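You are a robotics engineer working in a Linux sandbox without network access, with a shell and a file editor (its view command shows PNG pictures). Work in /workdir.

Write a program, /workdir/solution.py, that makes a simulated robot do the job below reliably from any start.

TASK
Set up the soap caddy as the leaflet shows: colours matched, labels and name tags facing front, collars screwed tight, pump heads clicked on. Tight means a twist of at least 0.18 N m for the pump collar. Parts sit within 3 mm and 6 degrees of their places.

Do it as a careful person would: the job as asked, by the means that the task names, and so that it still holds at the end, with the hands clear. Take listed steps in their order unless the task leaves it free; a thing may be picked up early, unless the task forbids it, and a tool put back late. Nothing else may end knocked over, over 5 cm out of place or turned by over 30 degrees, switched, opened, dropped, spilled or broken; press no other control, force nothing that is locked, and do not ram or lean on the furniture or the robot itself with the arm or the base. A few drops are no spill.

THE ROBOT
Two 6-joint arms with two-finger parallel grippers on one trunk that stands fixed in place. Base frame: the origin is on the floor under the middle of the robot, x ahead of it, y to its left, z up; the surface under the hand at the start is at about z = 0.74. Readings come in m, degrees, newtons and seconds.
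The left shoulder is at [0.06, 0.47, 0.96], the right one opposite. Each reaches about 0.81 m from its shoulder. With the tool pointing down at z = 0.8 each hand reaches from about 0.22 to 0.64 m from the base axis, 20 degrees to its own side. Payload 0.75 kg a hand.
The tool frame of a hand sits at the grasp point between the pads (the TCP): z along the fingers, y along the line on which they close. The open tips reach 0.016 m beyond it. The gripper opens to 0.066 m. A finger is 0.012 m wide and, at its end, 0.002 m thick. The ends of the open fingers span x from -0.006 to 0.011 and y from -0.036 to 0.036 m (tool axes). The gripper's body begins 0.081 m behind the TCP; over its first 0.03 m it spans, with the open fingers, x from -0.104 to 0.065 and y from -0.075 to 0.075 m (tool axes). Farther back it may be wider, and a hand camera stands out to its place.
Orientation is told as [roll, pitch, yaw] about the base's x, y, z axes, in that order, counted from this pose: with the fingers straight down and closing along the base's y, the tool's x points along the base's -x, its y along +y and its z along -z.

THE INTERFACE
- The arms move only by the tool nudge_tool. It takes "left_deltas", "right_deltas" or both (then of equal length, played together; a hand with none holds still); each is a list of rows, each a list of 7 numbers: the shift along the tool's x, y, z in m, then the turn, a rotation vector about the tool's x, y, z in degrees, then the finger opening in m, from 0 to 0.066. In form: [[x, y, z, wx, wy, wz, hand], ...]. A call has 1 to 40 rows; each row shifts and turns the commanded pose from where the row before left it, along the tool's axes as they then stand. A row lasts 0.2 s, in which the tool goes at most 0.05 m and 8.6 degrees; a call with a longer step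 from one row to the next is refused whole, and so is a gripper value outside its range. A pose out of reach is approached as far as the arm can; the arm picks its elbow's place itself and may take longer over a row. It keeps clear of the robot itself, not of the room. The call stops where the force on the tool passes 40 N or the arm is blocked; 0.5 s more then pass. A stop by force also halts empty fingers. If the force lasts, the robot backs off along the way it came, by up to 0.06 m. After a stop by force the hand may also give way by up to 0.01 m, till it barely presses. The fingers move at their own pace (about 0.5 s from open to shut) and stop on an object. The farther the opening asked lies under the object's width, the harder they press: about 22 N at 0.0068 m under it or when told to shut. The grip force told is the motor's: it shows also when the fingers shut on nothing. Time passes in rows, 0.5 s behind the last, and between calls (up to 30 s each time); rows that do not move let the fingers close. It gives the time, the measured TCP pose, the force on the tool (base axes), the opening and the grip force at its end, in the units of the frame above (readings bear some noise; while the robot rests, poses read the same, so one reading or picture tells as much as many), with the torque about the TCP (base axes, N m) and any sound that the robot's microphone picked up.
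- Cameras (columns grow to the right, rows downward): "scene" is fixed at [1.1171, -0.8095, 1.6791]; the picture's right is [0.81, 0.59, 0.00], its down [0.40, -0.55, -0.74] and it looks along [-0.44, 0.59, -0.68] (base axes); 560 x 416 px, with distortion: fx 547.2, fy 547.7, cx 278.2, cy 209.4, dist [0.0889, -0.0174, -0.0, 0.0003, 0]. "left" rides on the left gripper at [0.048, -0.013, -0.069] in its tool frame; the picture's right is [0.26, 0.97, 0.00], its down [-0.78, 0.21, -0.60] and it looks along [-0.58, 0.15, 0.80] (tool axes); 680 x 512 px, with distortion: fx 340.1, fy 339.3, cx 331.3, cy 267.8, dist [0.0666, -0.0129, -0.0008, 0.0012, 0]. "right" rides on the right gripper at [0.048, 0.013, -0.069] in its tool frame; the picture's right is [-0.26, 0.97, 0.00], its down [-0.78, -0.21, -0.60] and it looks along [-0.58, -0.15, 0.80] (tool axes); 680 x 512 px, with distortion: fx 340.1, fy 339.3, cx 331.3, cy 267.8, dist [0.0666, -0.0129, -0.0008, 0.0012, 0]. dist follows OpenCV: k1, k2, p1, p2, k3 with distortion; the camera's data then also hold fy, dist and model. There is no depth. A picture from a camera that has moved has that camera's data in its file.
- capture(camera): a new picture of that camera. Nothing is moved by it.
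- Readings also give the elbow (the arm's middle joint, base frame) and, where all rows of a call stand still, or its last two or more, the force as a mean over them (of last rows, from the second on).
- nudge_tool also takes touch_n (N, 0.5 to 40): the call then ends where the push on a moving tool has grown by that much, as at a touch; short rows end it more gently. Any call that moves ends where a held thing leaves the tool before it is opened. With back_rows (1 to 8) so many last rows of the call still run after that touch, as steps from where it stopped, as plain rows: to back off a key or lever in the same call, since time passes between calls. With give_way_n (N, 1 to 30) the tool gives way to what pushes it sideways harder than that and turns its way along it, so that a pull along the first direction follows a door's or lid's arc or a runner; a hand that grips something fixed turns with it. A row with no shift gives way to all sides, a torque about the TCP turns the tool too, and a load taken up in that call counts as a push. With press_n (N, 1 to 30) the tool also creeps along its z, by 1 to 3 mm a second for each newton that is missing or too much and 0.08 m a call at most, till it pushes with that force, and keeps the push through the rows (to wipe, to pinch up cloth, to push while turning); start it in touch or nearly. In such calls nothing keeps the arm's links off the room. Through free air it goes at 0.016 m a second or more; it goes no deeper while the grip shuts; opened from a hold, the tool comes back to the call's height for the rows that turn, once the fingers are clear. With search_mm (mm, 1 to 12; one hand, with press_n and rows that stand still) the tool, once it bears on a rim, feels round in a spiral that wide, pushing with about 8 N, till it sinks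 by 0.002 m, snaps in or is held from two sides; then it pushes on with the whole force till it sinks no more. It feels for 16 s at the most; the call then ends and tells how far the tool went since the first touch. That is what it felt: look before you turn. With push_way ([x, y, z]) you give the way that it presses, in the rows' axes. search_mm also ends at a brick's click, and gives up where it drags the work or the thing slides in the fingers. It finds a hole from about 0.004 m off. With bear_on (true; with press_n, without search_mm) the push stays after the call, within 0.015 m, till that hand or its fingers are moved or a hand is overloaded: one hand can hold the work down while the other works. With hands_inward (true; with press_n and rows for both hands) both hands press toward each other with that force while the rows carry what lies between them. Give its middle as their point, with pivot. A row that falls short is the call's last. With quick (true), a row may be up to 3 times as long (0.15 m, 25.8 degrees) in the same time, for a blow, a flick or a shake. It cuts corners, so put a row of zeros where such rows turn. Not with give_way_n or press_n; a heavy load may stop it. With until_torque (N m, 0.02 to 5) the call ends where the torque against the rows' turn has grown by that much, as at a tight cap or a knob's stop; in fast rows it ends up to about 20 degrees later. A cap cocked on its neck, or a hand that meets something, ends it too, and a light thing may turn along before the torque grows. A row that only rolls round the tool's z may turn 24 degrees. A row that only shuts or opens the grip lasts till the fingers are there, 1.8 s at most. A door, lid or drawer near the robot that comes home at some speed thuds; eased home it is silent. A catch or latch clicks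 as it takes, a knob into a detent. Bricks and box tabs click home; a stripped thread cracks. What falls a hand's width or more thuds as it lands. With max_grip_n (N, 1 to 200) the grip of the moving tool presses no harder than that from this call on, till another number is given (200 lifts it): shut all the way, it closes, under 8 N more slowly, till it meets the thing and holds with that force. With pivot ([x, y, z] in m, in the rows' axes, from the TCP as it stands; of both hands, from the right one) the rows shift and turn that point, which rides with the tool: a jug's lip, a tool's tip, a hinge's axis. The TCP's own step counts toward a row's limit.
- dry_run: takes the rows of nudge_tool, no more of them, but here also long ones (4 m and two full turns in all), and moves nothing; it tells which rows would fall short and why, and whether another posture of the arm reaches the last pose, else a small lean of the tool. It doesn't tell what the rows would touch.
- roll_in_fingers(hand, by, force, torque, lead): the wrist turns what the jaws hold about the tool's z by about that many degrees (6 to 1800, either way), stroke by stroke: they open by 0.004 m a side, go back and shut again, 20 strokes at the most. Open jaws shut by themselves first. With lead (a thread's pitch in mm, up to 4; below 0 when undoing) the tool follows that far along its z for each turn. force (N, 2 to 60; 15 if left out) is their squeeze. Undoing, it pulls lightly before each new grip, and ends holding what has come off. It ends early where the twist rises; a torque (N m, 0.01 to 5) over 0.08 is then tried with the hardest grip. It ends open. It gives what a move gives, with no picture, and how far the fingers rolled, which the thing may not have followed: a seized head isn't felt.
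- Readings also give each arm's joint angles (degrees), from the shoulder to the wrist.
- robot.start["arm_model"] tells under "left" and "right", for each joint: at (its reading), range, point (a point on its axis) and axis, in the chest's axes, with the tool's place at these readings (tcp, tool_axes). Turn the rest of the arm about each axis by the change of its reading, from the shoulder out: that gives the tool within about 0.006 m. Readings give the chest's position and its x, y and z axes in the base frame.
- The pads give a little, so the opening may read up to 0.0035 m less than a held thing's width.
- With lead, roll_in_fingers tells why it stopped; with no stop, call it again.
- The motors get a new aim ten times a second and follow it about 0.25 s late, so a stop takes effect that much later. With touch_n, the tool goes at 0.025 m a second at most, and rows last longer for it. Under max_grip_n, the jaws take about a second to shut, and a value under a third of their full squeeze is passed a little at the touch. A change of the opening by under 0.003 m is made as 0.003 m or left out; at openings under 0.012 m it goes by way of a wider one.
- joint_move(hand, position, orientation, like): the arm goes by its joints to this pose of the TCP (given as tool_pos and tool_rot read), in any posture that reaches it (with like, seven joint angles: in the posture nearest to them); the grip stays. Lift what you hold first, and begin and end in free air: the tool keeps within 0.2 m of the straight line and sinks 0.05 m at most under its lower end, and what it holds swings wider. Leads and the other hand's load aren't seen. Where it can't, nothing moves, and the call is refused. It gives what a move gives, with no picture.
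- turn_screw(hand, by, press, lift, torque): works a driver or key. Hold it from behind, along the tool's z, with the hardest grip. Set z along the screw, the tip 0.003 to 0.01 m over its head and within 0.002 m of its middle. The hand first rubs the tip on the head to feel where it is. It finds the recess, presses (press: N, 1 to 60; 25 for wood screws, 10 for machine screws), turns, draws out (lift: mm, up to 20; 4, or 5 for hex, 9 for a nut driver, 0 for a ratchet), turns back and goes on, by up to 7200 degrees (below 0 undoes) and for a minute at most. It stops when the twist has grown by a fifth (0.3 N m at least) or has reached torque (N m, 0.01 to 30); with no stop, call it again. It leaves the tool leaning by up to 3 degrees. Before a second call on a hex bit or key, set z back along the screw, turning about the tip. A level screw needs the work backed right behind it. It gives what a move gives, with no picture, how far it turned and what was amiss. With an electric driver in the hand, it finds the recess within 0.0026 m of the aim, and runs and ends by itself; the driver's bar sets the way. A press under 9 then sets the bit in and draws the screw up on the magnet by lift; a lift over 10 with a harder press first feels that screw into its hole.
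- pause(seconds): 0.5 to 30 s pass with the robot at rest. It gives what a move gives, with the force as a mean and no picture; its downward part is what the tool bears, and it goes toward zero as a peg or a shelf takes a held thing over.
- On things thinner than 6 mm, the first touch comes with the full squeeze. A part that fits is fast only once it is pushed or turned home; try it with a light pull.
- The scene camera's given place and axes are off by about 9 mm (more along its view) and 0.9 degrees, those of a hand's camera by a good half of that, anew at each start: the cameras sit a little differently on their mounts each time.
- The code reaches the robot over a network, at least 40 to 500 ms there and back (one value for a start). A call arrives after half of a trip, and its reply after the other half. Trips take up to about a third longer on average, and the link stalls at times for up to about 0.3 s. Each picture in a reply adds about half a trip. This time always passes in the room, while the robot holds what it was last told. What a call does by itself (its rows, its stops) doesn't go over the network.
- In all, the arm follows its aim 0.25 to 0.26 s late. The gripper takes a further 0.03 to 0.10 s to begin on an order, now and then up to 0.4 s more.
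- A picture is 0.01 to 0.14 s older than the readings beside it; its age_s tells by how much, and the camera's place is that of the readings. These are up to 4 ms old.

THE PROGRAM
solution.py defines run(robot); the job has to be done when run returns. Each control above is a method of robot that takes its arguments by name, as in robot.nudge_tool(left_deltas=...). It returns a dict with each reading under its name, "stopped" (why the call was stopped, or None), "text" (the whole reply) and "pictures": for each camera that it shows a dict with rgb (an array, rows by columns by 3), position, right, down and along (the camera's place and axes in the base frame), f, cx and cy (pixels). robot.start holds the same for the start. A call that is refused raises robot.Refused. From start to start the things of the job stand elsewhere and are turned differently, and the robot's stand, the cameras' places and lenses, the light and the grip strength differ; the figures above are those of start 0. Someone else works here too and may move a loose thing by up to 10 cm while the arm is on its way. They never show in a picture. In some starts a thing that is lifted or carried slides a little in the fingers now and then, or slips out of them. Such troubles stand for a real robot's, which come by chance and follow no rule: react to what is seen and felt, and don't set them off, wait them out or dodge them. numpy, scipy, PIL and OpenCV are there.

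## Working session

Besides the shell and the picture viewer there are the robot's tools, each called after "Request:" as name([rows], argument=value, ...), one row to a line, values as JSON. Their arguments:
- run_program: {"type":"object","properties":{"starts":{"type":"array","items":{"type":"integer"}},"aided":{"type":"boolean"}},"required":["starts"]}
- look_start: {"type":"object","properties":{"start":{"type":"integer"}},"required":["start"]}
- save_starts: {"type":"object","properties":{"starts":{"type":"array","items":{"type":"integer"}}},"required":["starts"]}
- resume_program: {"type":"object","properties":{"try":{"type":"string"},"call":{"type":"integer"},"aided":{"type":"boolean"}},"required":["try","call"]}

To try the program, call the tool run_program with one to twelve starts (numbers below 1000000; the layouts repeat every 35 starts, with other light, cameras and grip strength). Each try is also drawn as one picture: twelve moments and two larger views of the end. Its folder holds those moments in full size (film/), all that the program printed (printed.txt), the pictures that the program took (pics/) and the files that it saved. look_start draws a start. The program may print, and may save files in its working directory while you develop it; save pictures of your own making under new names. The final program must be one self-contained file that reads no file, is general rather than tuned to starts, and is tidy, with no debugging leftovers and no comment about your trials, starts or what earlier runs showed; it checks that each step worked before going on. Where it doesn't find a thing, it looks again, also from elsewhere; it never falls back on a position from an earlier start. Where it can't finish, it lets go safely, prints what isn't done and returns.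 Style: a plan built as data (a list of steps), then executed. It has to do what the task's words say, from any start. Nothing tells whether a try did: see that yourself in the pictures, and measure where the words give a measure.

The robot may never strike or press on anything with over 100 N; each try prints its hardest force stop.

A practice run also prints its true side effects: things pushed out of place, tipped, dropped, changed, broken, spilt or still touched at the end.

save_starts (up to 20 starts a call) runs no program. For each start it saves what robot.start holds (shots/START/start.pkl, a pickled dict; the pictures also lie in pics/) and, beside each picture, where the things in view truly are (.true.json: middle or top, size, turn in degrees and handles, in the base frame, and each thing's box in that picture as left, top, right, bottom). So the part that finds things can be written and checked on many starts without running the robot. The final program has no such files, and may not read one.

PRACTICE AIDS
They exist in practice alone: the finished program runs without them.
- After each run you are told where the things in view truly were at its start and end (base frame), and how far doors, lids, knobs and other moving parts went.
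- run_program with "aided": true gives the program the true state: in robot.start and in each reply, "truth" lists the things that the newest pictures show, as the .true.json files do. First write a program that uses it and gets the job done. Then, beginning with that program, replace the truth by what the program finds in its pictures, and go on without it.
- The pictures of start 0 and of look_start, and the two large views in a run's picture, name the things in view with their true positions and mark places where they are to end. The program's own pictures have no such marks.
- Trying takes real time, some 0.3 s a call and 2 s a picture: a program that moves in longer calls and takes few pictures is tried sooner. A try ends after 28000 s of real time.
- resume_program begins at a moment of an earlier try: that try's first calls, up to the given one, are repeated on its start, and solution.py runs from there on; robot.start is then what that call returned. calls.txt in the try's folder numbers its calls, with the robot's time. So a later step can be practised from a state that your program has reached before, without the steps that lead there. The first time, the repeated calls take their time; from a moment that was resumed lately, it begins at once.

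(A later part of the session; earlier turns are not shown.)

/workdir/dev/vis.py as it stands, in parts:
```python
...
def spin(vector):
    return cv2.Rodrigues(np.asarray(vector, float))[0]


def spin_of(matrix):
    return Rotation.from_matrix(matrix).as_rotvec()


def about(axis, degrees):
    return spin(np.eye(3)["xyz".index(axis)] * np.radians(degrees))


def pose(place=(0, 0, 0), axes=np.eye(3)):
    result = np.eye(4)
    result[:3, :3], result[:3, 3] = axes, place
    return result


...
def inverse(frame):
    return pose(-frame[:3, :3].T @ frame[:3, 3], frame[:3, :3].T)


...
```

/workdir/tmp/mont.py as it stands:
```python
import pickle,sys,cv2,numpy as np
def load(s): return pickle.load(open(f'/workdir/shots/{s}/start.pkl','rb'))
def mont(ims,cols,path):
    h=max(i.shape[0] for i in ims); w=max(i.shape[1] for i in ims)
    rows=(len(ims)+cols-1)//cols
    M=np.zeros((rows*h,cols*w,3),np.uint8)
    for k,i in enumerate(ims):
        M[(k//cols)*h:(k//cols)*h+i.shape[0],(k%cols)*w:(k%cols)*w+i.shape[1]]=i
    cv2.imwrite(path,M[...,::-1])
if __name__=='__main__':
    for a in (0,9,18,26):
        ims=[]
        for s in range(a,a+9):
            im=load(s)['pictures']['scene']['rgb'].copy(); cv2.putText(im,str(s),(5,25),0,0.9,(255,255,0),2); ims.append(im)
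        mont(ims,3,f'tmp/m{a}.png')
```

View /workdir/start0/pics/000_scene.png

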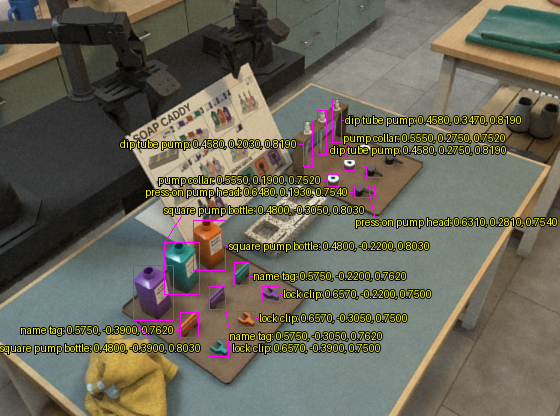

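```bash
cd /workdir; ls runs/005_start7 runs/005_start7/pics; cat tmp/fing.py; cat shots/7/pics/000_scene.true.json | head -60; python -c "
import pickle
L=pickle.load(open('runs/005_start7/log.pkl','rb'))
print([l[0] for l in L])
L=pickle.load(open('runs/004_start0/log.pkl','rb'))
print([l[0] for l in L])
"
```

```text
runs/005_start7:
calls.txt
film
film.png
log.pkl
pics
printed.txt
solution.py

runs/005_start7/pics:
000_left.json
000_left.png
000_right.json
000_right.png
000_scene.json
000_scene.png
007_right.json
007_right.png
009_right.json
009_right.png
012_right.json
012_right.png
014_right.json
014_right.png
018_right.json
018_right.png
020_right.json
020_right.png
022_right.json
022_right.png
024_right.json
024_right.png
027_right.json
027_right.png
029_right.json
029_right.png
031_right.json
031_right.png
033_right.json
033_right.png
037_right.json
037_right.png
039_right.json
039_right.png
041_right.json
041_right.png
048_right.json
048_right.png
050_right.json
050_right.png
052_right.json
052_right.png
053_scene.json
053_scene.png
055_right.json
055_right.png
056_scene.json
056_scene.png
062_left.json
062_left.png
064_left.json
064_left.png
066_left.json
066_left.png
070_left.json
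070_left.png
072_left.json
072_left.png
077_left.json
077_left.png
079_left.json
079_left.png
084_left.json
084_left.png
from geo import *
import json
from c import rpy
F=dict(xa0=-0.004,xb0=0.008,t0=0.002,xa1=-0.016,xb1=0.019,t1=0.028,xa2=-0.016,xb2=0.019)
def fingers(g,w):
    g=type('g',(),g); out=[]
    for s in (1,-1):
        base=np.array([(g.xb2,w/2+g.t1,-.04),(g.xa2,w/2+g.t1,-.04),(g.xa1,w/2,-.04),(g.xb1,w/2,-.04)])
        tip=np.array([(g.xb0,w/2+g.t0,.016),(g.xa0,w/2+g.t0,.016),(g.xa0,w/2,.016),(g.xb0,w/2,.016)])
        base=tip+(base-tip)*1.3
        out.append([r[::s]*[1,s,1] for r in(base,tip)])
    return Shape(out,creases=False)
def mount(side):
    s=1 if side=='right' else -1
    z=unit([-0.5768,-0.153*s,0.8024]); x=unit([-0.2563*s,0.9666,0]); x=unit(x-z*(x@z))
    return pose((0.048,0.0128*s,-0.0702),np.array([x,np.cross(z,x),z]).T)
def fo(v,cam,sh):
    o=Outline(v,sh,inverse(cam)); k=(o.points[:,2]>-0.025)
    for a in ('edge','along','points','is_mark','is_rim','pixels','normals'): setattr(o,a,getattr(o,a)[k])
    return o
def prof(v,o,reach):
    steps=np.arange(-reach-1,reach+2); lines=o.pixels[:,None]+steps[:,None]*o.normals[:,None]
    t=v.tones_at(lines)[...,0]; s=np.maximum((t[:,2:]-t[:,:-2])/2,0)
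    s=np.where(s>0.06,s,s*0.1)
    return s
if __name__=='__main__':
    V=[]
    for s in range(35):
        d=load(s)
        for side in('left','right'):
            v=View(d['pictures'][side]); v.rgb0=None; v.side=side; v.w=d[side+'_gripper_width']; v.cam=mount(side); v.tot=np.zeros(6); v.s=s; V.append(v)
    keys=list(F); n=len(keys)
    for sg in (30,25,20,15,12,10,8,6,4,3,2,2,1.5,1,1):
        sh=fingers(F,.0659); pert=[fingers({**F,k:F[k]+1e-5},.0659) for k in keys]; data=[]
        for v in V:
            o=fo(v,v.cam,sh); pts=lambda S:S.start[o.edge]*(1-o.along[:,None])+S.end[o.edge]*o.along[:,None]
            inv=inverse(v.cam)
            Jg=np.array([((v.project(carry(inv,pts(p)))-o.pixels)*o.normals).sum(1)/1e-5 for p in pert]).T
            data.append((jac(v,v.cam,o.points,o.normals),Jg,*peaks(prof(v,o,int(2.5*sg+2)))))
        x=np.zeros(n+6*len(V)); tot=np.r_[np.zeros(n),np.concatenate([v.tot for v in V])]
        for it in range(4):
            H=np.diag(np.r_[np.full(n,1/.004**2),np.tile(1/np.array([.006]*3+[.003]*3)**2,len(V))]); b=-H@(x+tot); Ws=[]
            for j,(Jc,Jg,off,w) in enumerate(data):
                idx=np.r_[np.arange(n),n+6*j+np.arange(6)]; J=np.hstack([Jg,Jc])
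                r=off-(J@x[idx])[:,None]; ww=w*np.exp(-.5*(r/sg)**2); ww/=ww.sum(1,keepdims=True)+.15
                W=ww.sum(1); H[np.ix_(idx,idx)]+=J.T@(J*W[:,None])/sg**2/4; b[idx]+=J.T@(ww*r).sum(1)/sg**2/4; Ws.append(W.mean())
            x+=np.linalg.solve(H,b)
        for i,k in enumerate(keys): F[k]+=x[i]
        for j,v in enumerate(V): v.cam=nudge(v.cam,x[n+6*j:n+6*j+6]); v.tot+=x[n+6*j:n+6*j+6]; v.q=Ws[j]
        print(sg,np.mean(Ws).round(3),{k:round(float(a)*1000,2) for k,a in F.items()})
    T=np.array([v.tot for v in V])*np.r_[[57.3]*3,[1000]*3]
    print('left',T[::2].mean(0),T[::2].std(0)); print('right',T[1::2].mean(0),T[1::2].std(0)); print(np.array([v.q for v in V]).round(2))
    ims=[]
    for v in V[:6]:
        im=v.rgb.copy(); im=(255*(im/255.)**0.6).astype(np.uint8)
        for p in fo(v,v.cam,fingers(F,.0659)).pixels: cv2.circle(im,tuple((p*8).astype(int)),8,(255,0,0),-1,cv2.LINE_AA,3)
        ims.append(im)
    mont(ims,3,'tmp/a.png'); json.dump(F,open('tmp/F.json','w'))
{"time_s": 0.0, "things": [{"name": "square pump bottle", "centre": [0.429, -0.317, 0.803], "size": [0.05, 0.05, 0.119], "yaw": 98.0, "tilt": 0, "foot_top_z": [0.744, 0.863], "box": [152, 246, 194, 297]}, {"name": "name tag", "centre": [0.524, -0.232, 0.762], "size": [0.044, 0.004, 0.036], "yaw": 90.0, "tilt": 0, "foot_top_z": [0.744, 0.78], "box": [232, 259, 247, 283]}, {"name": "dip tube pump", "centre": [0.41, 0.191, 0.819], "size": [0.024, 0.024, 0.143], "yaw": 90.0, "tilt": 0, "foot_top_z": [0.748, 0.891], "box": [296, 93, 305, 137]}, {"name": "lock clip", "centre": [0.605, -0.403, 0.75], "size": [0.022, 0.036, 0.012], "yaw": 90.0, "tilt": 0, "foot_top_z": [0.744, 0.756], "box": [209, 355, 230, 375]}, {"name": "square pump bottle", "centre": [0.429, -0.232, 0.803], "size":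 [0.05, 0.05, 0.119], "yaw": 84.0, "tilt": 0, "foot_top_z": [0.744, 0.863], "box": [183, 216, 220, 267]}, {"name": "name tag", "centre": [0.523, -0.402, 0.762], "size": [0.044, 0.004, 0.036], "yaw": 90.0, "tilt": 0, "foot_top_z": [0.744, 0.78], "box": [174, 326, 195, 353]}, {"name": "dip tube pump", "centre": [0.41, 0.263, 0.819], "size": [0.024, 0.024, 0.143], "yaw": 90.0, "tilt": 0, "foot_top_z": [0.748, 0.891], "box": [311, 77, 320, 122]}, {"name": "lock clip", "centre": [0.606, -0.318, 0.75], "size": [0.022, 0.036, 0.012], "yaw": 90.0, "tilt": 0, "foot_top_z": [0.744, 0.756], "box": [238, 318, 257, 336]}, {"name": "square pump bottle", "centre": [0.428, -0.402, 0.803], "size": [0.05, 0.05, 0.119], "yaw": 94.0, "tilt": 0, "foot_top_z": [0.744, 0.863], "box": [118, 279, 166, 332]}, {"name": "name tag", "centre": [0.524, -0.317, 0.762], "size": [0.044, 0.004, 0.036], "yaw": 90.0, "tilt": 0, "foot_top_z": [0.744, 0.78], "box": [205, 290, 222, 316]}, {"name": "dip tube pump", "centre": [0.411, 0.335, 0.819], "size": [0.024, 0.024, 0.143], "yaw": 90.0, "tilt": 0, "foot_top_z": [0.748, 0.891], "box": [323, 62, 334, 108]}, {"name": "lock clip", "centre": [0.606, -0.233, 0.75], "size": [0.022, 0.036, 0.012], "yaw": 90.0, "tilt": 0, "foot_top_z": [0.744, 0.756], "box": [262, 285, 281, 301]}, {"name": "pump collar", "centre": [0.507, 0.178, 0.752], "size": [0.032, 0.03, 0.016], "yaw": 90.0, "tilt": 0, "foot_top_z": [0.744, 0.76], "box": [321, 147, 334, 160]}, {"name": "press-on pump head", "centre": [0.6, 0.181, 0.754], "size": [0.026, 0.053, 0.021], "yaw": 105.0, "tilt": 0, "foot_top_z": [0.744, 0.765], "box": [349, 159, 371, 171]}, {"name": "pump collar", "centre": [0.507, 0.263, 0.752], "size": [0.032, 0.03, 0.016], "yaw": 90.0, "tilt": 0, "foot_top_z": [0.744, 0.76], "box":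 [337, 128, 350, 140]}, {"name": "press-on pump head", "centre": [0.601, 0.26, 0.754], "size": [0.026, 0.053, 0.021], "yaw": 80.0, "tilt": 0, "foot_top_z": [0.744, 0.765], "box": [365, 139, 384, 153]}]}['rt_top', 'rt_top2', 'clip_top', 'clip_top2', 'cad1', 'cad2', 'cad3', 'cad4', 'cad5', 'leaf1', 'leaf2', 'leaf3', 'bot_front', 'bot_front2', 'tag_front', 'pre_push', 'shut', 'pre_push2', 'scene0', 'pushed', 'scene1', 'pump_front', 'pump_front2', 'pump_front3', 'lt_top', 'head_top', 'head_side', 'collar_side', 'pump_side']
['a', 'bottles', 'tags', 'clips_hi', 'clips', 'clips_lo', 'caddy_hi', 'caddy', 'caddy_lo', 'caddy_90', 'leaf1', 'leaf2', 'leaf3', 'leaf4', 'l0', 'pumps', 'l1', 'heads', 'collars', 'lcaddy']
```

```bash
cd /workdir; cat > tmp/v.py <<'E'
import pickle,sys
sys.path.insert(0,'/workdir/tmp')
from mont import mont
run=sys.argv[1]; names=sys.argv[3:]
L=pickle.load(open(f'/workdir/runs/{run}/log.pkl','rb'))
d={l[0]:l[2]['pictures'][l[1]]['rgb'] for l in L}
mont([d[n] for n in names],2 if len(names)<=4 else 3,f'/workdir/tmp/{sys.argv[2]}.png')
E
python tmp/v.py 005_start7 a rt_top2 clip_top2 cad4 leaf2 bot_front2 pump_front2; python tmp/v.py 005_start7 b head_top head_side collar_side pump_side shut tag_front
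```

```text
(no output)
```

View /workdir/tmp/a.png

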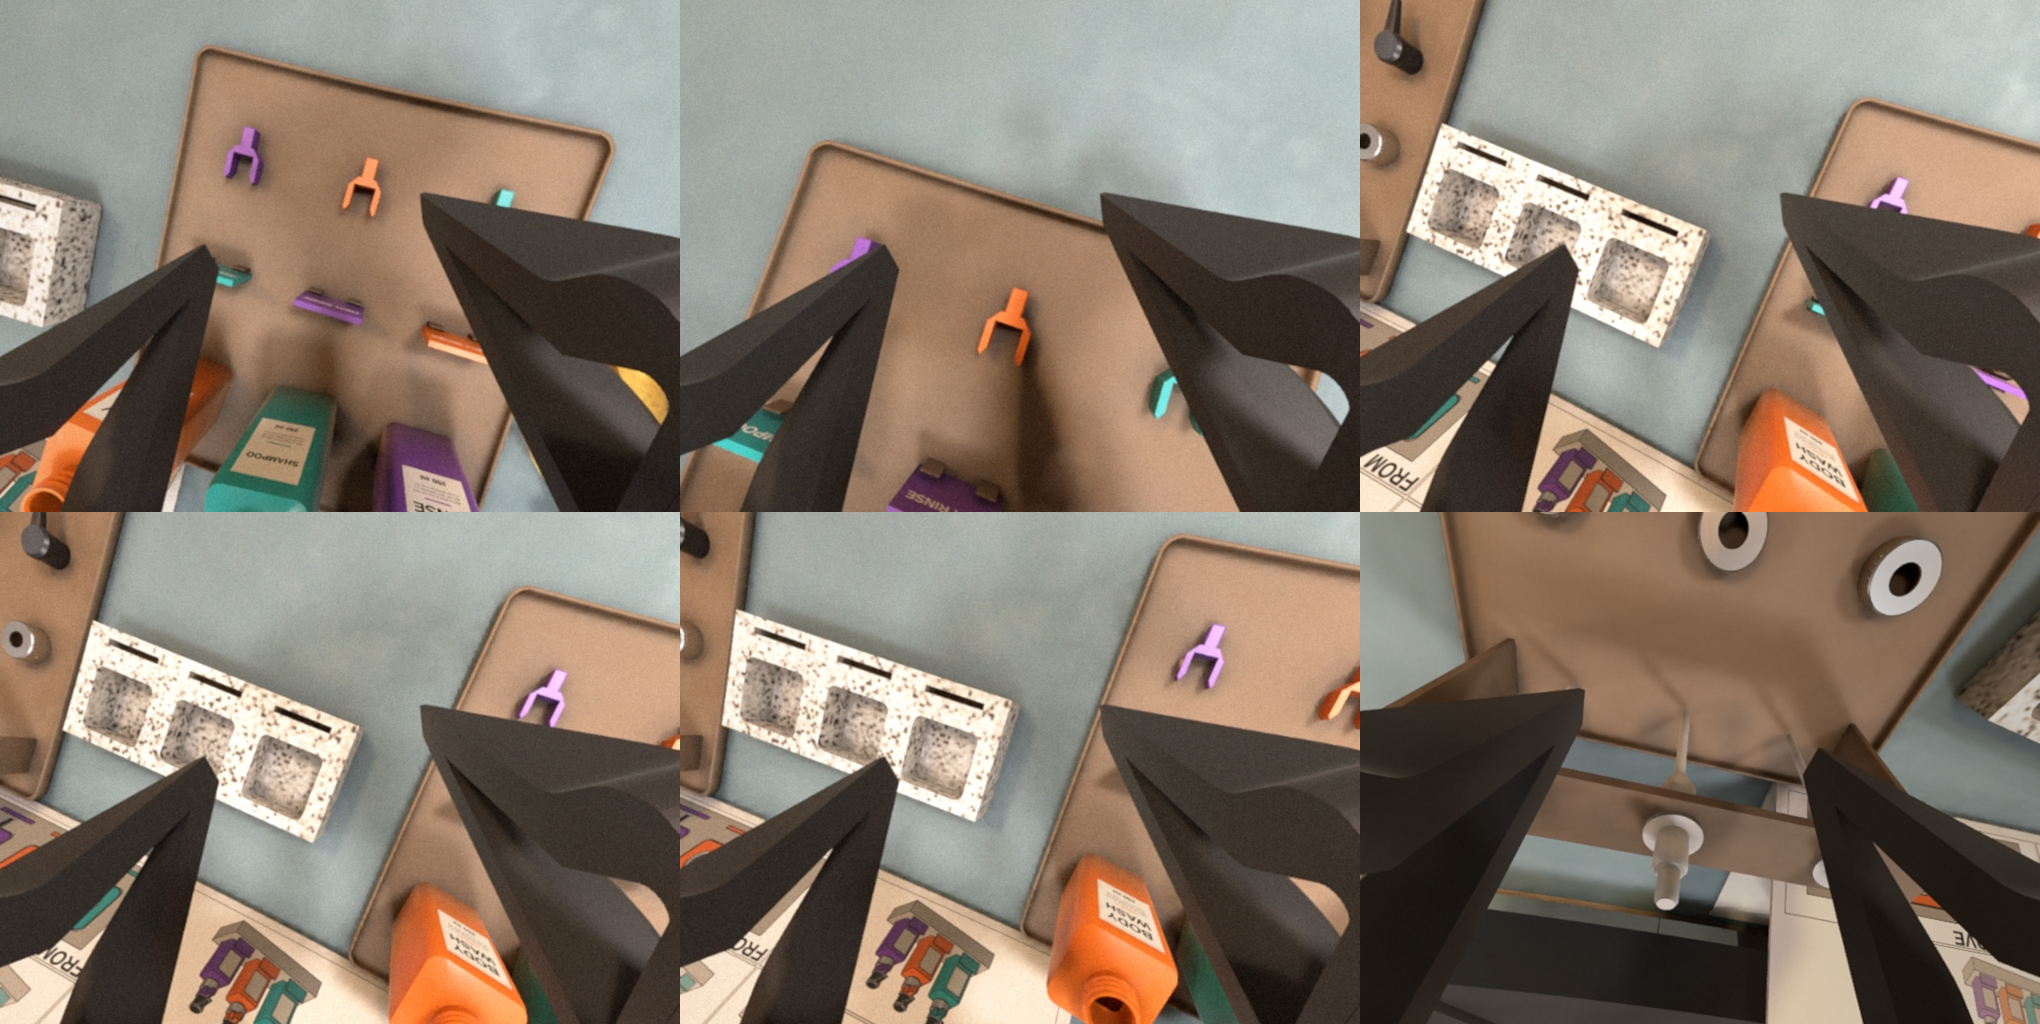

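View /workdir/tmp/b.png

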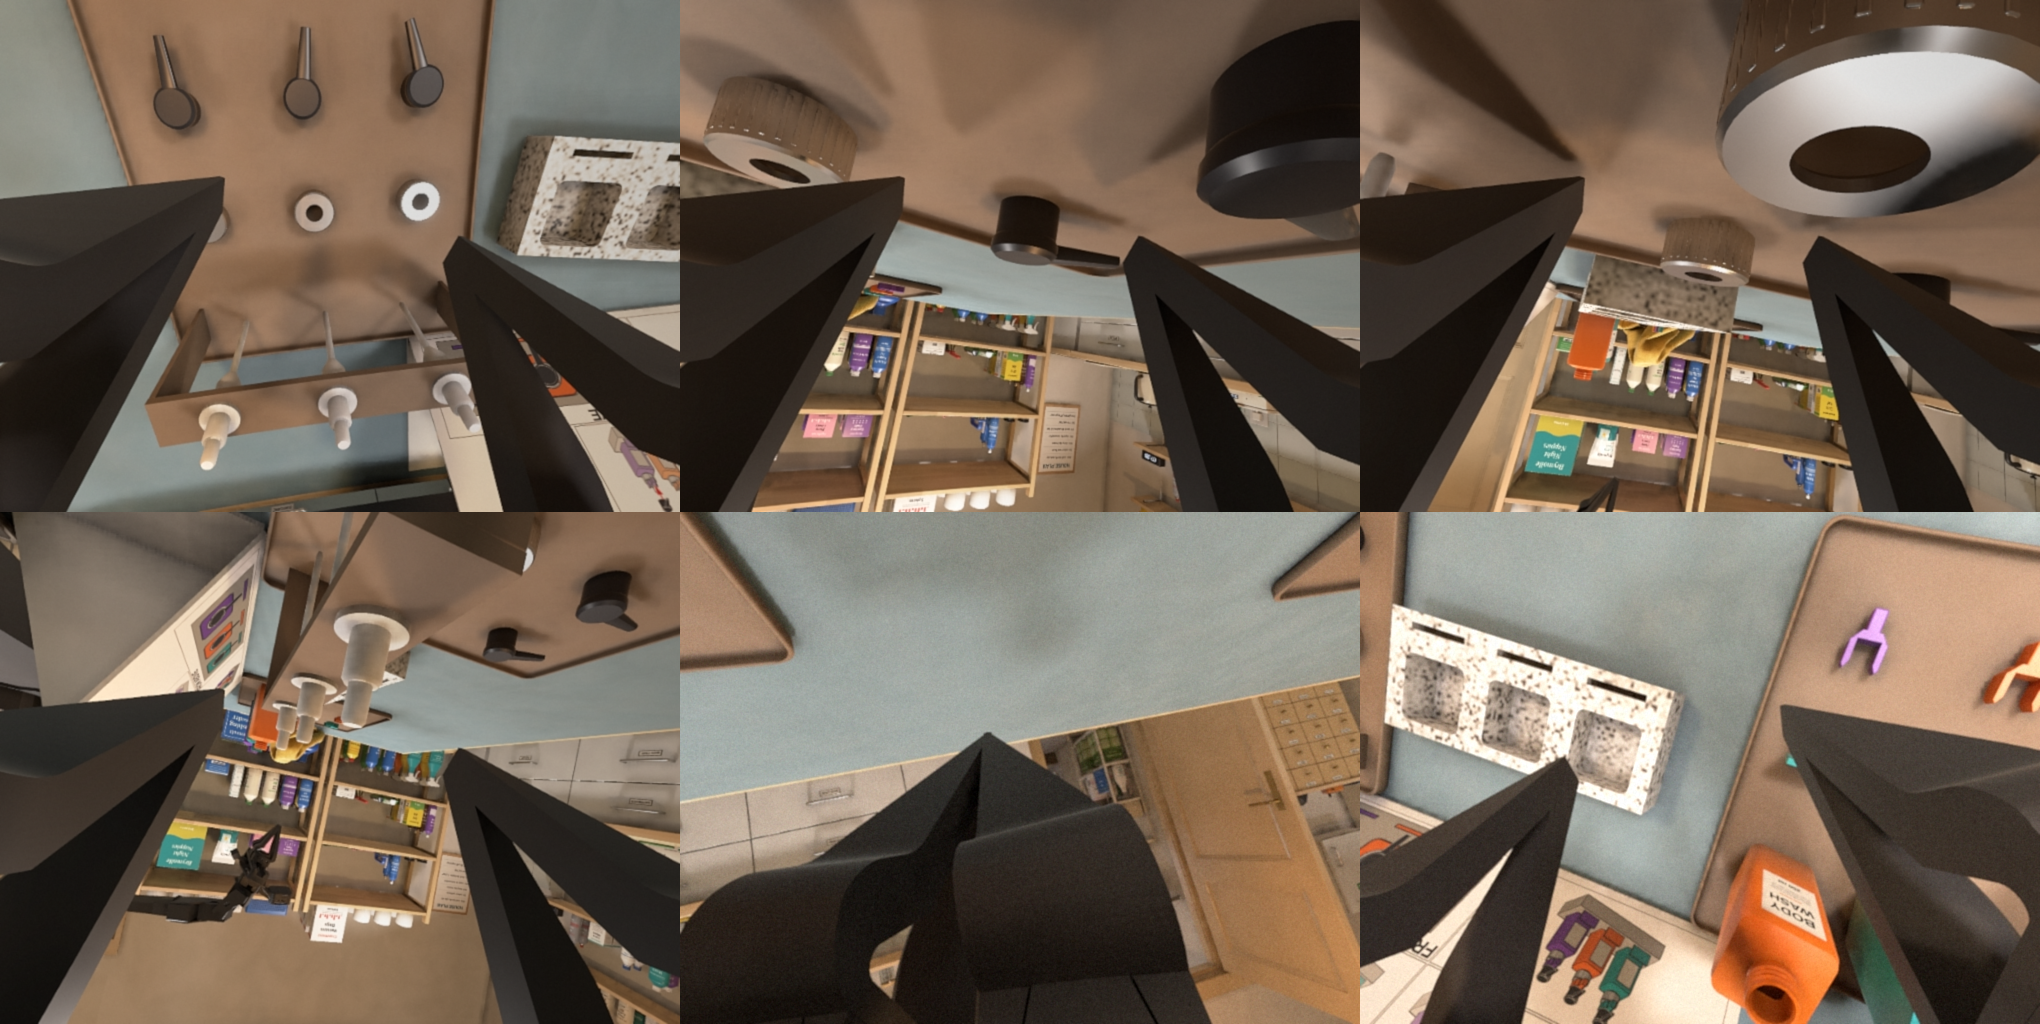

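```bash
cd /workdir; python - <<'E'
import pickle
d=pickle.load(open('shots/7/start.pkl','rb'))
print({k:v for k,v in d['pictures']['right'].items() if k!='rgb'})
print(d['arm_model']['right'])
print(d['text'][:3000])
E
cat runs/005_start7/printed.txt | cut -c1-260 | head -30
```

```text
{'position': array([ 0.316 , -0.1913,  1.0842]), 'right': array([ 0.2528,  0.9675, -0.0127]), 'down': array([ 0.7818, -0.1965,  0.5918]), 'along': array([ 0.57  , -0.1596, -0.806 ]), 'f': 340.1, 'cx': 331.3, 'cy': 267.8, 'fy': 339.3, 'dist': array([ 0.0666, -0.0129, -0.0008,  0.0012,  0.    ]), 'model': 'radial', 'age_s': 0.118}
{'at': [41.16, 9.48, 0.0, 86.7, -0.04, 84.67, 40.96], 'range': [[-175.0, 175.0], [-104.0, 70.0], [0.0, 0.0], [2.0, 178.0], [-175.0, 175.0], [-105.0, 126.0], [-175.0, 175.0]], 'point': [[0.06, -0.47, -0.048], [0.06, -0.47, 0.0], [0.06, -0.47, 0.0], [0.1414, -0.3988, 0.2861], [0.2911, -0.268, 0.2646], [0.366, -0.2025, 0.2538], [0.3648, -0.2036, 0.1491]], 'axis': [[0.0, 0.0, 1.0], [-0.6582, 0.7529, 0.0], [0.0, 0.0, 0.0], [-0.6582, 0.7529, 0.0], [0.7485, 0.6544, -0.1077], [-0.6582, 0.7528, -0.0007], [-0.0108, -0.0104, -0.9999]], 'slides': [False, False, False, False, False, False, False], 'tcp': [0.3639, -0.2046, 0.0541], 'tool_axes': [[-0.9999, -0.0027, 0.01], [-0.0028, 0.9999, -0.0103], [-0.01, -0.0104, -0.9999]]}
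time: 0.0
left_tool_pos: [0.3349, 0.1102, 1.0265]
left_tool_rot: [0.7, 0.6, -0.2]
left_ft_force: [0.0, 0.4, -0.4]
left_moment: [-0.04, -0.01, 0.02]
left_gripper_width: 0.0659
left_finger_force: 0.0
left_joint angles: [52.6, 19.5, 0.0, 69.9, 0.1, 91.6, 52.3]
left_elbow: [0.1548, 0.346, 1.223]
right_tool_pos: [0.3639, -0.2048, 1.0142]
right_tool_rot: [-0.6, 0.6, 0.1]
right_ft_force: [0.4, -0.1, 0.6]
right_moment: [0.03, -0.04, 0.01]
right_gripper_width: 0.0659
right_finger_force: 0.0
right_joint angles: [41.2, 9.5, 0.0, 86.7, 0.0, 84.7, 41.0]
right_elbow: [0.1409, -0.3993, 1.2458]
chest position: [-0.0, 0.0, 0.96]
chest axes: [[1.0, -0.0002, 0.0], [0.0002, 1.0, 0.0], [0.0, 0.0, 1.0]]
right go [ 0.3639 -0.2048  1.0742] err [ 0.3  0.3 -1.2] [-0.2  0.1  0. ] F [-1.9, -1.5, -2.5] w 0.0659 0.0 None q [41.2, 9.6, 0.0, 75.3, -0.1, 96.2, 41.0] ik [41.1, 9.3, 0.0, 75.5, -0.1, 96.1, 41.0] 0.513 t 1.1
left go [0.3349 0.1102 1.0865] err [-0.6  1.2 -1.2] [0. 0. 0.] F [-3.2, 3.8, -3.2] w 0.0659 0.0 None q [52.6, 20.8, 0.0, 56.6, 0.1, 103.6, 52.4] ik [52.6, 21.1, 0.0, 55.9, 0.0, 104.0, 52.4] 0.561 t 2.4
left go [0.4505 0.3027 1.06  ] err [ 0.4 -0.7 -4.9] [0.1 0.6 0.3] F [5.0, -2.1, 1.7] w 0.0659 0.0 None q [23.2, 13.6, 0.0, 73.1, 0.2, 93.9, 23.5] ik [23.2, 12.9, 0.0, 73.1, -0.0, 94.0, 23.2] 0.52 t 4.4
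right go [ 0.4705 -0.3173  1.04  ] err [-1.3 -1.1  1.8] [ 0.   0.4 -0.2] F [-4.4, -1.8, -0.5] w 0.0659 0.0 None q [20.3, 15.6, 0.0, 72.8, 0.1, 92.1, 20.5] ik [20.4, 15.5, 0.0, 73.2, 0.0, 91.3, 20.4] 0.52 t 6.0
right jump [ 0.5105 -0.3173  0.99  ] err [ -1.2   0.4 -13.6] [-0.6  1.6  0.7] None q [15.8, 7.7, 0.0, 101.2, 10.4, 44.2, 159.4] ik [15.8, 6.1, 0.0, 101.1, 10.2, 44.0, 160.2] 0.429 t 8.7
right go [ 0.5705 -0.3173  0.9   ] err [ -6.7  -2.1 -10.5] [-0.7  1.3  0.2] F [-5.3, -0.6, -0.1] w 0.0659 0.1 None q [13.6, 23.1, 0.0, 96.4, 14.4, 33.8, 153.3] ik [13.6, 22.7, 0.0, 95.2, 14.6, 33.9, 153.5] 0.451 t 10.5
right go [ 0.6075 -0.3173  0.8   ] err [ 7.4  4.7 21.6] [-0.2 -2.5  1.2] F [2.7, 0.6, 26.5] w 0.0659 0.0 None q [12.4, 36.2, 0.0, 92.1, 33.2, 18.7, 132.1] ik [12.0, 37.9, 0.0, 93.0, 34.0, 18.4, 132.5] 0.458 t 12.5
right go [ 0.6075 -0.3173  0.77  ] err [19.6  8.3 56. ] [-0.7 -6.   2.6] F [5.2, 0.5, 2.9] w 0.0659 0.1 stopped in row 1 (right hand): the force on the tool passed its limit at 45 N (the readings are from after the stop); the commanded pose is now the measured
    ['stops so far: 1, the hardest at 45 N', 'stopped in row 1 (right hand): the force on the tool passed its limit at 45 N (the readings are from after the stop); the commanded pose is now the measured one']
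right go [ 0.5705 -0.3173  0.94  ] err [-3.1 -2.4 -9. ] [ 0.   1.4 -0.5] F [-0.3, 0.5, -1.9] w 0.0659 0.0 None q [13.4, 20.2, 0.0, 92.4, 12.8, 40.4, 156.3] ik [13.6, 19.6, 0.0, 91.9, 12.6, 40.3, 156.0] 0.462 t 16.3
    ['stops so far: 1, the hardest at 45 N']
right go [ 0.5105 -0.1073  0.94  ] err [ 17.2 -72.4   1.7] [-1.1  1.8 -0.6] F [-3.2, -3.1, 0.8] w 0.0659 0.1 None q [31.1, 20.9, 0.0, 90.5, 3.2, 35.7, 174.7] ik [39.8, 25.2, 0.0, 84.7, -4.8, 35.3, -172.2] 0.486 t 18.0
    ['right hand out of reach, approached as far as the arm can: row 5 (row 5: joint 6 at its end (1 is at the shoulder); short by 0.038 m and 1.0 degrees)', 'stops so far: 1, the hardest at 45 N']
right go [ 0.5105 -0.0473  0.89  ] err [  17.7 -125.1   47.3] [-3.6  5.4 -0.2] F [-3.2, -1.7, 0.9] w 0.0659 0.1 None q [31.7, 21.8, 0.0, 90.3, 3.4, 34.5, 174.7] ik [45.3, 34.8, 0.0, 80.8, -15.4, 25.7, -158.2] 0.498 t 19.4
    ['right hand out of reach, approached as far as the arm can: row 1 (row 1: joint 6 at its end (1 is at the shoulder); short by 0.025 m and 1.0 degrees)', 'stops so far: 1, the hardest at 45 N']
right go [ 0.5105 -0.0873  0.83  ] err [ 17.6 -71.8  91.2] [-0.2  1.2  0.7] F [-1.5, -1.4, 1.2] w 0.0659 0.0 None q [32.9, 24.1, 0.0, 90.0, 3.8, 32.0, 174.6] ik [41.6, 37.2, 0.0, 87.0, -10.5, 21.2, -164.7] 0.478 t 20.8
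    ['right hand out of reach, approached as far as the arm can: row 1 (row 1: joint 6 at its end (1 is at the shoulder); short by 0.013 m and 1.0 degrees)', 'stops so far: 1, the hardest at 45 N']
right go [ 0.5105 -0.0273  0.83  ] err [  16.4 -122.8   82.2] [-2.8  5.2  1.3] F [-4.1, -2.8, 0.0] w 0.0659 0.1 None q [33.7, 25.5, 0.0, 89.7, 4.1, 30.8, 174.6] ik [46.9, 43.1, 0.0, 78.1, -21.9, 20.8, -150.3] 0.506 t 22.1
    ['right hand out of reach, approached as far as the arm can: row 1 (row 1: joint 6 at its end (1 is at the shoulder); short by 0.021 m and 1.0 degrees)', 'stops so far: 1, the hardest at 45 N']
right go [ 0.4705 -0.0973  0.94  ] err [ 52.3 -49.1 -24.6] [ 11.5 -13.5   1.4] F [-4.4, -2.8, -1.0] w 0.0659 0.1 None q [34.0, 25.5, 0.0, 88.4, 4.7, 33.7, 174.7] ik [43.0, 31.4, 0.0, 68.5, -2.3, 65.2, -171.3] 0.532 t 23.5
    ['right hand out of reach, approached as far as the arm can: row 1 (row 1: joint 6 at its end (1 is at the shoulder); short by 0.021 m and 4.0 degrees)', 'stops so far: 1, the hardest at 45 N']
right go [ 0.4505 -0.0973  0.94  ] err [ 71.6 -47.7 -24.3] [ 12.4 -30.8  34.7] F [-4.2, -2.1, -0.1] w 0.0659 0.0 None q [34.0, 25.5, 0.0, 88.3, 5.5, 33.7, 174.7] ik [43.7, 40.4, 0.0, 51.6, 0.0, 88.1, -136.3] 0.569 t 25.0
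    ['right hand out of reach, approached as far as the arm can: row 1 (row 1: joint 6 at its end (1 is at the shoulder); short by 0.013 m and 6.0 degrees)', 'stops so far: 1, the hardest at 45 N']
right go [ 0.4105 -0.0773  0.91  ] err [110.6 -68.2   5.8] [ 12.2 -29.9  34.7] F [-3.7, -3.7, -0.5] w 0.0659 0.0 None q [34.0, 25.6, 0.0, 87.8, 5.4, 35.0, 174.7] ik [48.2, 37.7, 0.0, 62.2, 0.0, 80.2, -131.8] 0.547 t 26.3
    ['right hand out of reach, approached as far as the arm can: row 1 (row 1: joint 6 at its end (1 is at the shoulder); short by 0.018 m and 6.0 degrees)', 'stops so far: 1, the hardest at 45 N']
right go [ 0.4105 -0.0773  0.86  ] err [110.5 -68.2  55.8] [ 12.2 -29.8  34.7] F [-0.5, -1.7, 0.1] w 0.0659 0.0 None q [34.0, 25.7, 0.0, 87.7, 5.4, 35.1, 174.7] ik [48.2, 40.4, 0.0, 67.0, 0.0, 72.6, -131.8] 0.536 t 27.7
    ['right hand out of reach, approached as far as the arm can: row 1 (row 1: joint 6 at its end (1 is at the shoulder); short by 0.022 m and 8.0 degrees)', 'stops so far: 1, the hardest at 45 N']
right go [ 0.4705 -0.1473  0.96  ] err [ 47.8   1.6 -44.7] [ 12.4 -28.8  34.5] F [-3.5, -1.9, -0.5] w 0.0659 0.1 None q [34.1, 25.7, 0.0, 87.5, 5.9, 36.3, 174.8] ik [38.2, 35.3, 0.0, 56.7, 0.0, 88.0, -141.8] 0.559 t 29.0
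    ['right hand out of reach, approached as far as the arm can: row 1 (row 1: joint 6 at its end (1 is at the shoulder); short by 0.011 m and 7.0 degrees)', 'stops so far: 1, the hardest at 45 N']
right go [ 0.4905 -0.3173  0.96  ] err [ 29.6 160.3 -47.2] [ 12.5 -26.9  32.7] F [1.7, 0.9, -0.6] w 0.0659 0.1 None q [32.7, 25.7, 0.0, 87.3, 7.1, 38.2, 174.9] ik [19.5, 20.8, 0.0, 80.6, 0.0, 78.6, -160.5] 0.499 t 30.0
```

```bash
cd /workdir; cat > dev/kin.py <<'E'


# ------------------------------------------------------------------ the arms' geometry

SIGN = {"right": 1, "left": -1}
UPPER_ARM, FOREARM, HAND = 0.30594, 0.3, 0.1997
ELBOW_BEND = np.radians(78.69)
JOINT_AXIS = (2, 1, 1, 0, 1, 0)
TOOL_DOWN = np.diag([-1.0, 1.0, -1.0])
TOOL_IN_LINK = pose((HAND, 0, 0), about("y", 90))


def shoulder_of(side):
    return np.array([0.06, -0.47 * SIGN[side], 0.96])


def chain(side, joints):
    """The frames of the six links and of the tool."""
    angles = joints + np.array([0, -ELBOW_BEND, ELBOW_BEND - np.pi / 2, 0, 0, 0])
    frame, frames = pose(shoulder_of(side)), []
    for angle, axis, length in zip(angles, JOINT_AXIS, (0, 0, UPPER_ARM, FOREARM, 0, 0)):
        frame = frame @ pose((length, 0, 0), spin(np.eye(3)[axis] * angle))
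        frames.append(frame)
    return frames + [frame @ TOOL_IN_LINK]


def jacobian(frames, point):
    """How the joints shift a point that rides with the tool (rows 0-2) and turn the tool (rows 3-5)."""
    axes = np.array([frame[:3, axis] for frame, axis in zip(frames, JOINT_AXIS)])
    return np.c_[np.cross(axes, point - np.array([frame[:3, 3] for frame in frames[:6]])), axes].T


def joints_for(side, tool):
    """The joint angles for a tool pose, and the distance from shoulder to wrist that it asks for."""
    x, y, z = tool[:3, 3] - HAND * tool[:3, 2] - shoulder_of(side)
    span = np.sqrt(x * x + y * y + z * z)
    reach = np.clip(span, 0.1, UPPER_ARM + FOREARM - 1e-6)
    waist, slope = np.arctan2(y, x), np.arctan2(z, np.hypot(x, y))
    upper = slope + np.arccos((UPPER_ARM ** 2 + reach ** 2 - FOREARM ** 2) / (2 * UPPER_ARM * reach))
    lower = slope - np.arccos((FOREARM ** 2 + reach ** 2 - UPPER_ARM ** 2) / (2 * FOREARM * reach))
    wrist = spin((0, lower, 0)) @ spin((0, 0, -waist)) @ tool[:3, :3] @ TOOL_IN_LINK[:3, :3].T
    shoulder = ELBOW_BEND - upper
    return np.array([waist, shoulder, np.pi / 2 - shoulder - lower, np.arctan2(wrist[1, 0], -wrist[2, 0]),
                     np.arccos(np.clip(wrist[0, 0], -1, 1)), np.arctan2(wrist[0, 1], wrist[0, 2])]), span


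def leaning(tilt, azimuth, camera_up):
    """Tool axes with the wrist tilted away from the vertical, toward an azimuth (degrees)."""
    return about("z", azimuth - 180) @ about("y", -tilt) @ TOOL_DOWN @ about("z", 180 if camera_up else 0)


def read_tool(side, reply):
    turn = Rotation.from_euler("xyz", reply[side + "_tool_rot"], degrees=True).as_matrix()
    return pose(reply[side + "_tool_pos"], turn @ TOOL_DOWN)


def read_joints(side, reply):
    """Joint angles from a reply, sharpened by its finer reading of the tool's pose."""
    s = SIGN[side]
    joints = np.radians(np.array(reply[side + "_joint angles"])[[0, 1, 3, 4, 5, 6]] * [s, 1, 1, s, 1, s])
    frames, tool = chain(side, joints), read_tool(side, reply)
    miss = np.r_[tool[:3, 3] - frames[6][:3, 3], spin_of(tool[:3, :3] @ frames[6][:3, :3].T)]
    weight = np.r_[[12.0] * 3, [1.0] * 3]
    rows = np.vstack([jacobian(frames, frames[6][:3, 3]) * weight[:, None], np.eye(6)])
    return joints + np.linalg.lstsq(rows, np.r_[miss * weight, np.zeros(6)], rcond=None)[0]
E
cat > dev/xarm.py <<'E'

import pickle
np.set_printoptions(precision=4,suppress=True,linewidth=200)
LOG=[]; QLOG=[]
D=np.degrees; RAD=np.radians
class XArm:
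    def __init__(s,robot,side):
        s.r=robot; s.side=side; s.upd(robot.start); s.c=s.q.copy(); s.w=0.066
    def upd(s,rep):
        s.rep=rep; s.q=read_joints(s.side,rep); s.T=chain(s.side,s.q)[6]
    def cmd(s,c,w=None,n=None,cart=False,tag='',hold=0,**kw):
        if w is not None: s.w=w
        A=chain(s.side,s.c)[6]; B=chain(s.side,c)[6]
        if n is None: n=int(max(1,np.ceil(np.linalg.norm((B-A)[:3,3])/0.035),np.ceil(D(np.abs(c-s.c)).max()/6)))
        rows=[];P=A
        for k in range(1,n+1):
            if cart: N=pose(A[:3,3]+(B-A)[:3,3]*k/n,spin(spin_of(B[:3,:3]@A[:3,:3].T)*k/n)@A[:3,:3])
            else: N=chain(s.side,s.c+(c-s.c)*k/n)[6]
            d=inverse(P)@N; rows.append([*map(float,d[:3,3]),*map(float,D(spin_of(d[:3,:3]))),s.w]); P=N
        rows+=[[0,0,0,0,0,0,s.w]]*hold
        rep=s.r.nudge_tool(**{s.side+'_deltas':rows},**kw)
        s.c=np.array(c); s.upd(rep)
        extra=[l for l in rep['text'].split('\n') if not l.startswith(('left_','right_','time','chest','right joints','left joints','stops so far'))]
        if extra: print('   ',extra)
        QLOG.append((tag,s.side,s.c.copy(),s.q.copy(),{k:v for k,v in rep.items() if k not in('pictures','truth')}))
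        if rep['stopped']: s.c=s.q.copy()
        return rep
    def go(s,T,**kw):
        c,d=joints_for(s.side,T)
        if d>0.603 or D(c[1])>70 or abs(D(c[5]))>175: print('SKIP',T[:3,3],D(c),d); return
        rep=s.cmd(c,**kw); s.show(T); return rep
    def show(s,T):
        print(s.side,T[:3,3],'err',((s.T-T)[:3,3]*1000).round(1),D(spin_of(s.T[:3,:3]@T[:3,:3].T)).round(1),'F',s.rep[s.side+'_ft_force'],'dq',D(s.q-s.c).round(2),'q',D(s.q).round(),'w',s.rep[s.side+'_gripper_width'],s.rep[s.side+'_finger_force'],s.rep['time'])
    def jump(s,T):
        c,d=joints_for(s.side,T); g=SIGN[s.side]
        o=Rotation.from_matrix(T[:3,:3]@TOOL_DOWN).as_euler('xyz',degrees=True)
        rep=s.r.joint_move(hand=s.side,position=[float(v) for v in T[:3,3]],orientation=[float(v) for v in o],like=[float(v) for v in np.insert(D(c)*[g,1,1,g,1,g],2,0)])
        s.c=c; s.upd(rep); s.show(T)
    def snap(s,name,cam=None):
        rep=s.r.capture(camera=cam or s.side)
        LOG.append((name,cam or s.side,rep,{k:v for k,v in s.rep.items() if k!='pictures'}))
        return rep
def save():
    pickle.dump(LOG,open('log.pkl','wb')); pickle.dump(QLOG,open('qlog.pkl','wb'))
def kit_of(truth):
    b=np.mean([t['centre'] for t in truth if t['name']=='square pump bottle'],0); p=np.mean([t['centre'] for t in truth if t['name']=='dip tube pump'],0)
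    d=p-b; yaw=np.arctan2(d[1],d[0])-np.arctan2(0.58,-0.022); R=spin([0,0,yaw]); o=b+R@[0.04,0.29,0]; o[2]=0.74
    return pose(o,R)
E
cat > dev/e3.py <<'E'
def run(robot):
    K=kit_of(robot.start['truth']); o=K[:3,3]; print(o)
    R=XArm(robot,'right'); L=XArm(robot,'left')
    try:
      for A,g in ((R,1),(L,-1)):
        A.jump(pose(o+[0.0,-0.29*g,0.33],leaning(0,180,0)))
      for A,g in ((R,1),(L,-1)):
        for name,T in (('near',pose(o+[0.06,-0.25*g,0.24],leaning(25,180,1))),('far',pose(o+[0.09,0.0,0.17],leaning(40,180+15*g,1)))):
            if name=='near': A.jump(T)
            else: A.go(T)
            c0=A.c.copy()
            if name=='far' or g==1:
              off=0
              seq=[1]*10+[-1]*20+[1]*20+[-1]*10
              for k,sg in enumerate(seq):
                off+=sg*0.25
                A.cmd(c0+RAD(off)*np.array([1,1,-1,1,1,1]),tag=name)
                if g==1 and name=='far' and k%3==0: A.snap(f'{A.side}{name}{k}')
        for k in range(3):
            A.cmd(A.c,hold=10,tag='rest')
        A.go(pose(o+[0.06,-0.29*g,0.30],leaning(25,180,1)))
      # look at the other gripper
      L.jump(pose(o+[0.05,0.05,0.33],leaning(30,120,0)))
      R.jump(pose(o+[0.03,-0.20,0.36],leaning(50,250,0))); R.snap('gr1')
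      L.jump(pose(o+[0.05,0.05,0.33],leaning(0,180,0))); R.snap('gr2'); R.snap('sc2','scene')
      L.jump(pose(o+[0.0,0.05,0.33],leaning(0,90,0))); R.snap('gr3')
      L.jump(pose(o+[0.0,0.05,0.33],leaning(0,270,0))); R.snap('gr4')
    finally: save()
E
cat dev/vis.py dev/kin.py dev/xarm.py dev/e3.py > solution.py; python - <<'E'
import solution as S,pickle,numpy as np
for s in (0,7):
  d=pickle.load(open(f'shots/{s}/start.pkl','rb'))
  for side in('left','right'):
    q=S.read_joints(side,d); T=S.chain(side,q)[6]; print(np.degrees(q),d['arm_model'][side]['at'],(T-S.read_tool(side,d))[:3,3],np.degrees(S.joints_for(side,T)[0]))
E
```

```text
[-51.6938  14.9277  75.2335   0.0248  90.7368 -51.4954] [51.68, 15.02, 0.0, 75.15, -0.02, 90.73, 51.49] [ 0. -0. -0.] [-51.6938  14.9277  75.2335   0.0248  90.7368 -51.4954]
[39.5992  2.8913 83.743  -0.1125 94.1886 39.4447] [39.57, 2.95, 0.0, 83.69, -0.06, 94.17, 39.42] [0. 0. 0.] [39.5992  2.8913 83.743  -0.1125 94.1886 39.4447]
[-52.5834  19.4305  69.9528  -0.0786  91.6215 -52.3408] [52.61, 19.49, 0.0, 69.9, 0.06, 91.6, 52.33] [ 0. -0.  0.] [-52.5834  19.4305  69.9528  -0.0786  91.6215 -52.3408]
[41.1324  9.4206 86.7518 -0.0413 84.7333 41.0167] [41.16, 9.48, 0.0, 86.7, -0.04, 84.67, 40.96] [0. 0. 0.] [41.1324  9.4206 86.7518 -0.0413 84.7333 41.0167]
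```

Request:
run_program(starts=[7], aided=true)

```text
start 7: the program crashed; ended at 220 s after 214 calls; force stops 0; side effects: none; picture: runs/006_start7/film.png
truly, at the start (base frame, m): square pump bottle middle [0.429, -0.317, 0.803], turned 98.0 degrees; name tag middle [0.524, -0.232, 0.762], turned 90.0 degrees; dip tube pump middle [0.41, 0.191, 0.819], turned 90.0 degrees; lock clip middle [0.605, -0.403, 0.75], turned 90.0 degrees; square pump bottle middle [0.429, -0.232, 0.803], turned 84.0 degrees; name tag middle [0.523, -0.402, 0.762], turned 90.0 degrees; dip tube pump middle [0.41, 0.263, 0.819], turned 90.0 degrees; lock clip middle [0.606, -0.318, 0.75], turned 90.0 degrees; square pump bottle middle [0.428, -0.402, 0.803], turned 94.0 degrees; name tag middle [0.524, -0.317, 0.762], turned 90.0 degrees; dip tube pump middle [0.411, 0.335, 0.819], turned 90.0 degrees; lock clip middle [0.606, -0.233, 0.75], turned 90.0 degrees; pump collar middle [0.507, 0.178, 0.752], turned 90.0 degrees; press-on pump head middle [0.6, 0.181, 0.754], turned 105.0 degrees; pump collar middle [0.507, 0.263, 0.752], turned 90.0 degrees; press-on pump head middle [0.601, 0.26, 0.754], turned 80.0 degrees
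truly, at the end (base frame, m): square pump bottle middle [0.429, -0.317, 0.803], turned 98.0 degrees; name tag middle [0.524, -0.232, 0.762], turned 90.0 degrees; dip tube pump middle [0.41, 0.191, 0.819], turned 90.0 degrees; lock clip middle [0.605, -0.403, 0.75], turned 90.0 degrees; square pump bottle middle [0.429, -0.232, 0.803], turned 84.0 degrees; name tag middle [0.523, -0.402, 0.762], turned 90.0 degrees; dip tube pump middle [0.41, 0.263, 0.819], turned 90.0 degrees; lock clip middle [0.606, -0.318, 0.75], turned 90.0 degrees; square pump bottle middle [0.428, -0.402, 0.803], turned 94.0 degrees; name tag middle [0.524, -0.317, 0.762], turned 90.0 degrees; dip tube pump middle [0.411, 0.335, 0.819], turned 90.0 degrees; lock clip middle [0.606, -0.233, 0.75], turned 90.0 degrees; pump collar middle [0.507, 0.178, 0.752], turned 90.0 degrees; press-on pump head middle [0.6, 0.181, 0.754], turned 105.0 degrees; pump collar middle [0.507, 0.263, 0.752], turned 90.0 degrees; press-on pump head middle [0.601, 0.26, 0.754], turned 80.0 degrees
[ 0.4705 -0.0273  0.74  ]
right [ 0.4705 -0.3173  1.07  ] err [-0.8 -1.3 -6.7] [-0.5  0.9 -0.3] F [-4.5, -1.5, -2.9] dq [-0.06  0.34  0.79 -0.15 -0.14  0.21] q [20. 16. 68. -0. 97. 21.] w 0.0659 0.0 1.3
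left [0.4705 0.2627 1.07  ] err [-0.3  2.1 -6.6] [0.4 1.  0.1] F [-4.7, 2.0, -2.8] dq [ 0.25  0.38  0.69 -0.06  0.03  0.16] q [-27.  22.  60.  -0. 100. -27.] w 0.0659 0.0 2.8
right [ 0.5305 -0.2773  0.98  ] err [-0.8 -1.6 -4.3] [-0.2  0.8 -0.4] F [0.2, 0.4, 1.1] dq [-0.17  0.4   0.02  0.24  0.42  0.05] q [  26.   16.   88.  -13.   55. -148.] w 0.0659 0.0 5.9
right [ 0.5605 -0.0273  0.91  ] err [ -5.4  -1.7 -12.2] [-1.1  1.3  0. ] F [-4.0, -4.1, 0.5] dq [ 0.22  0.39  0.97  0.3   0.38 -0.06] q [  48.   48.   54.  -28.   48. -134.] w 0.0659 0.1 67.0
right [ 0.5305 -0.3173  1.04  ] err [  2.1   2.  -12.8] [-0.8  1.   0.1] F [4.2, 2.1, 0.3] dq [ 0.29  1.5   0.08 -0.52 -0.27  0.35] q [  22.   12.   83.  -11.   62. -155.] w 0.0659 0.0 145.4
left [0.5305 0.2227 0.98  ] err [ -1.2   0.5 -10.9] [0.6 1.3 0.2] F [-0.4, 0.4, 0.6] dq [ 0.04  1.02  0.16 -0.23  0.26 -0.07] q [-33.  22.  80.  15.  59. 142.] w 0.0659 0.0 148.5
SKIP [ 0.5605 -0.0273  0.91  ] [-50.945   68.8091  11.5182  24.1234  67.4009 141.1863] 0.6063746421186065
left [0.5305 0.2627 1.04  ] err [ -0.6  -0.3 -19.5] [1.1 2.2 0.1] F [0.8, -1.0, -1.7] dq [-0.06  1.74  0.58  0.01  0.15 -0.18] q [-28.  17.  77.  13.  66. 149.] w 0.0659 0.0 219.1
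Traceback (most recent call last):
  File "solution.py", line 357, in run
    L.jump(pose(o+[0.05,0.05,0.33],leaning(30,120,0)))
    ~~~~~~^^^^^^^^^^^^^^^^^^^^^^^^^^^^^^^^^^^^^^^^^^^^
  File "solution.py", line 323, in jump
    rep=s.r.joint_move(hand=s.side,position=[float(v) for v in T[:3,3]],orientation=[float(v) for v in o],like=[float(v) for v in np.insert(D(c)*[g,1,1,g,1,g],2,0)])
Refused: it found no way there; nothing moved
```

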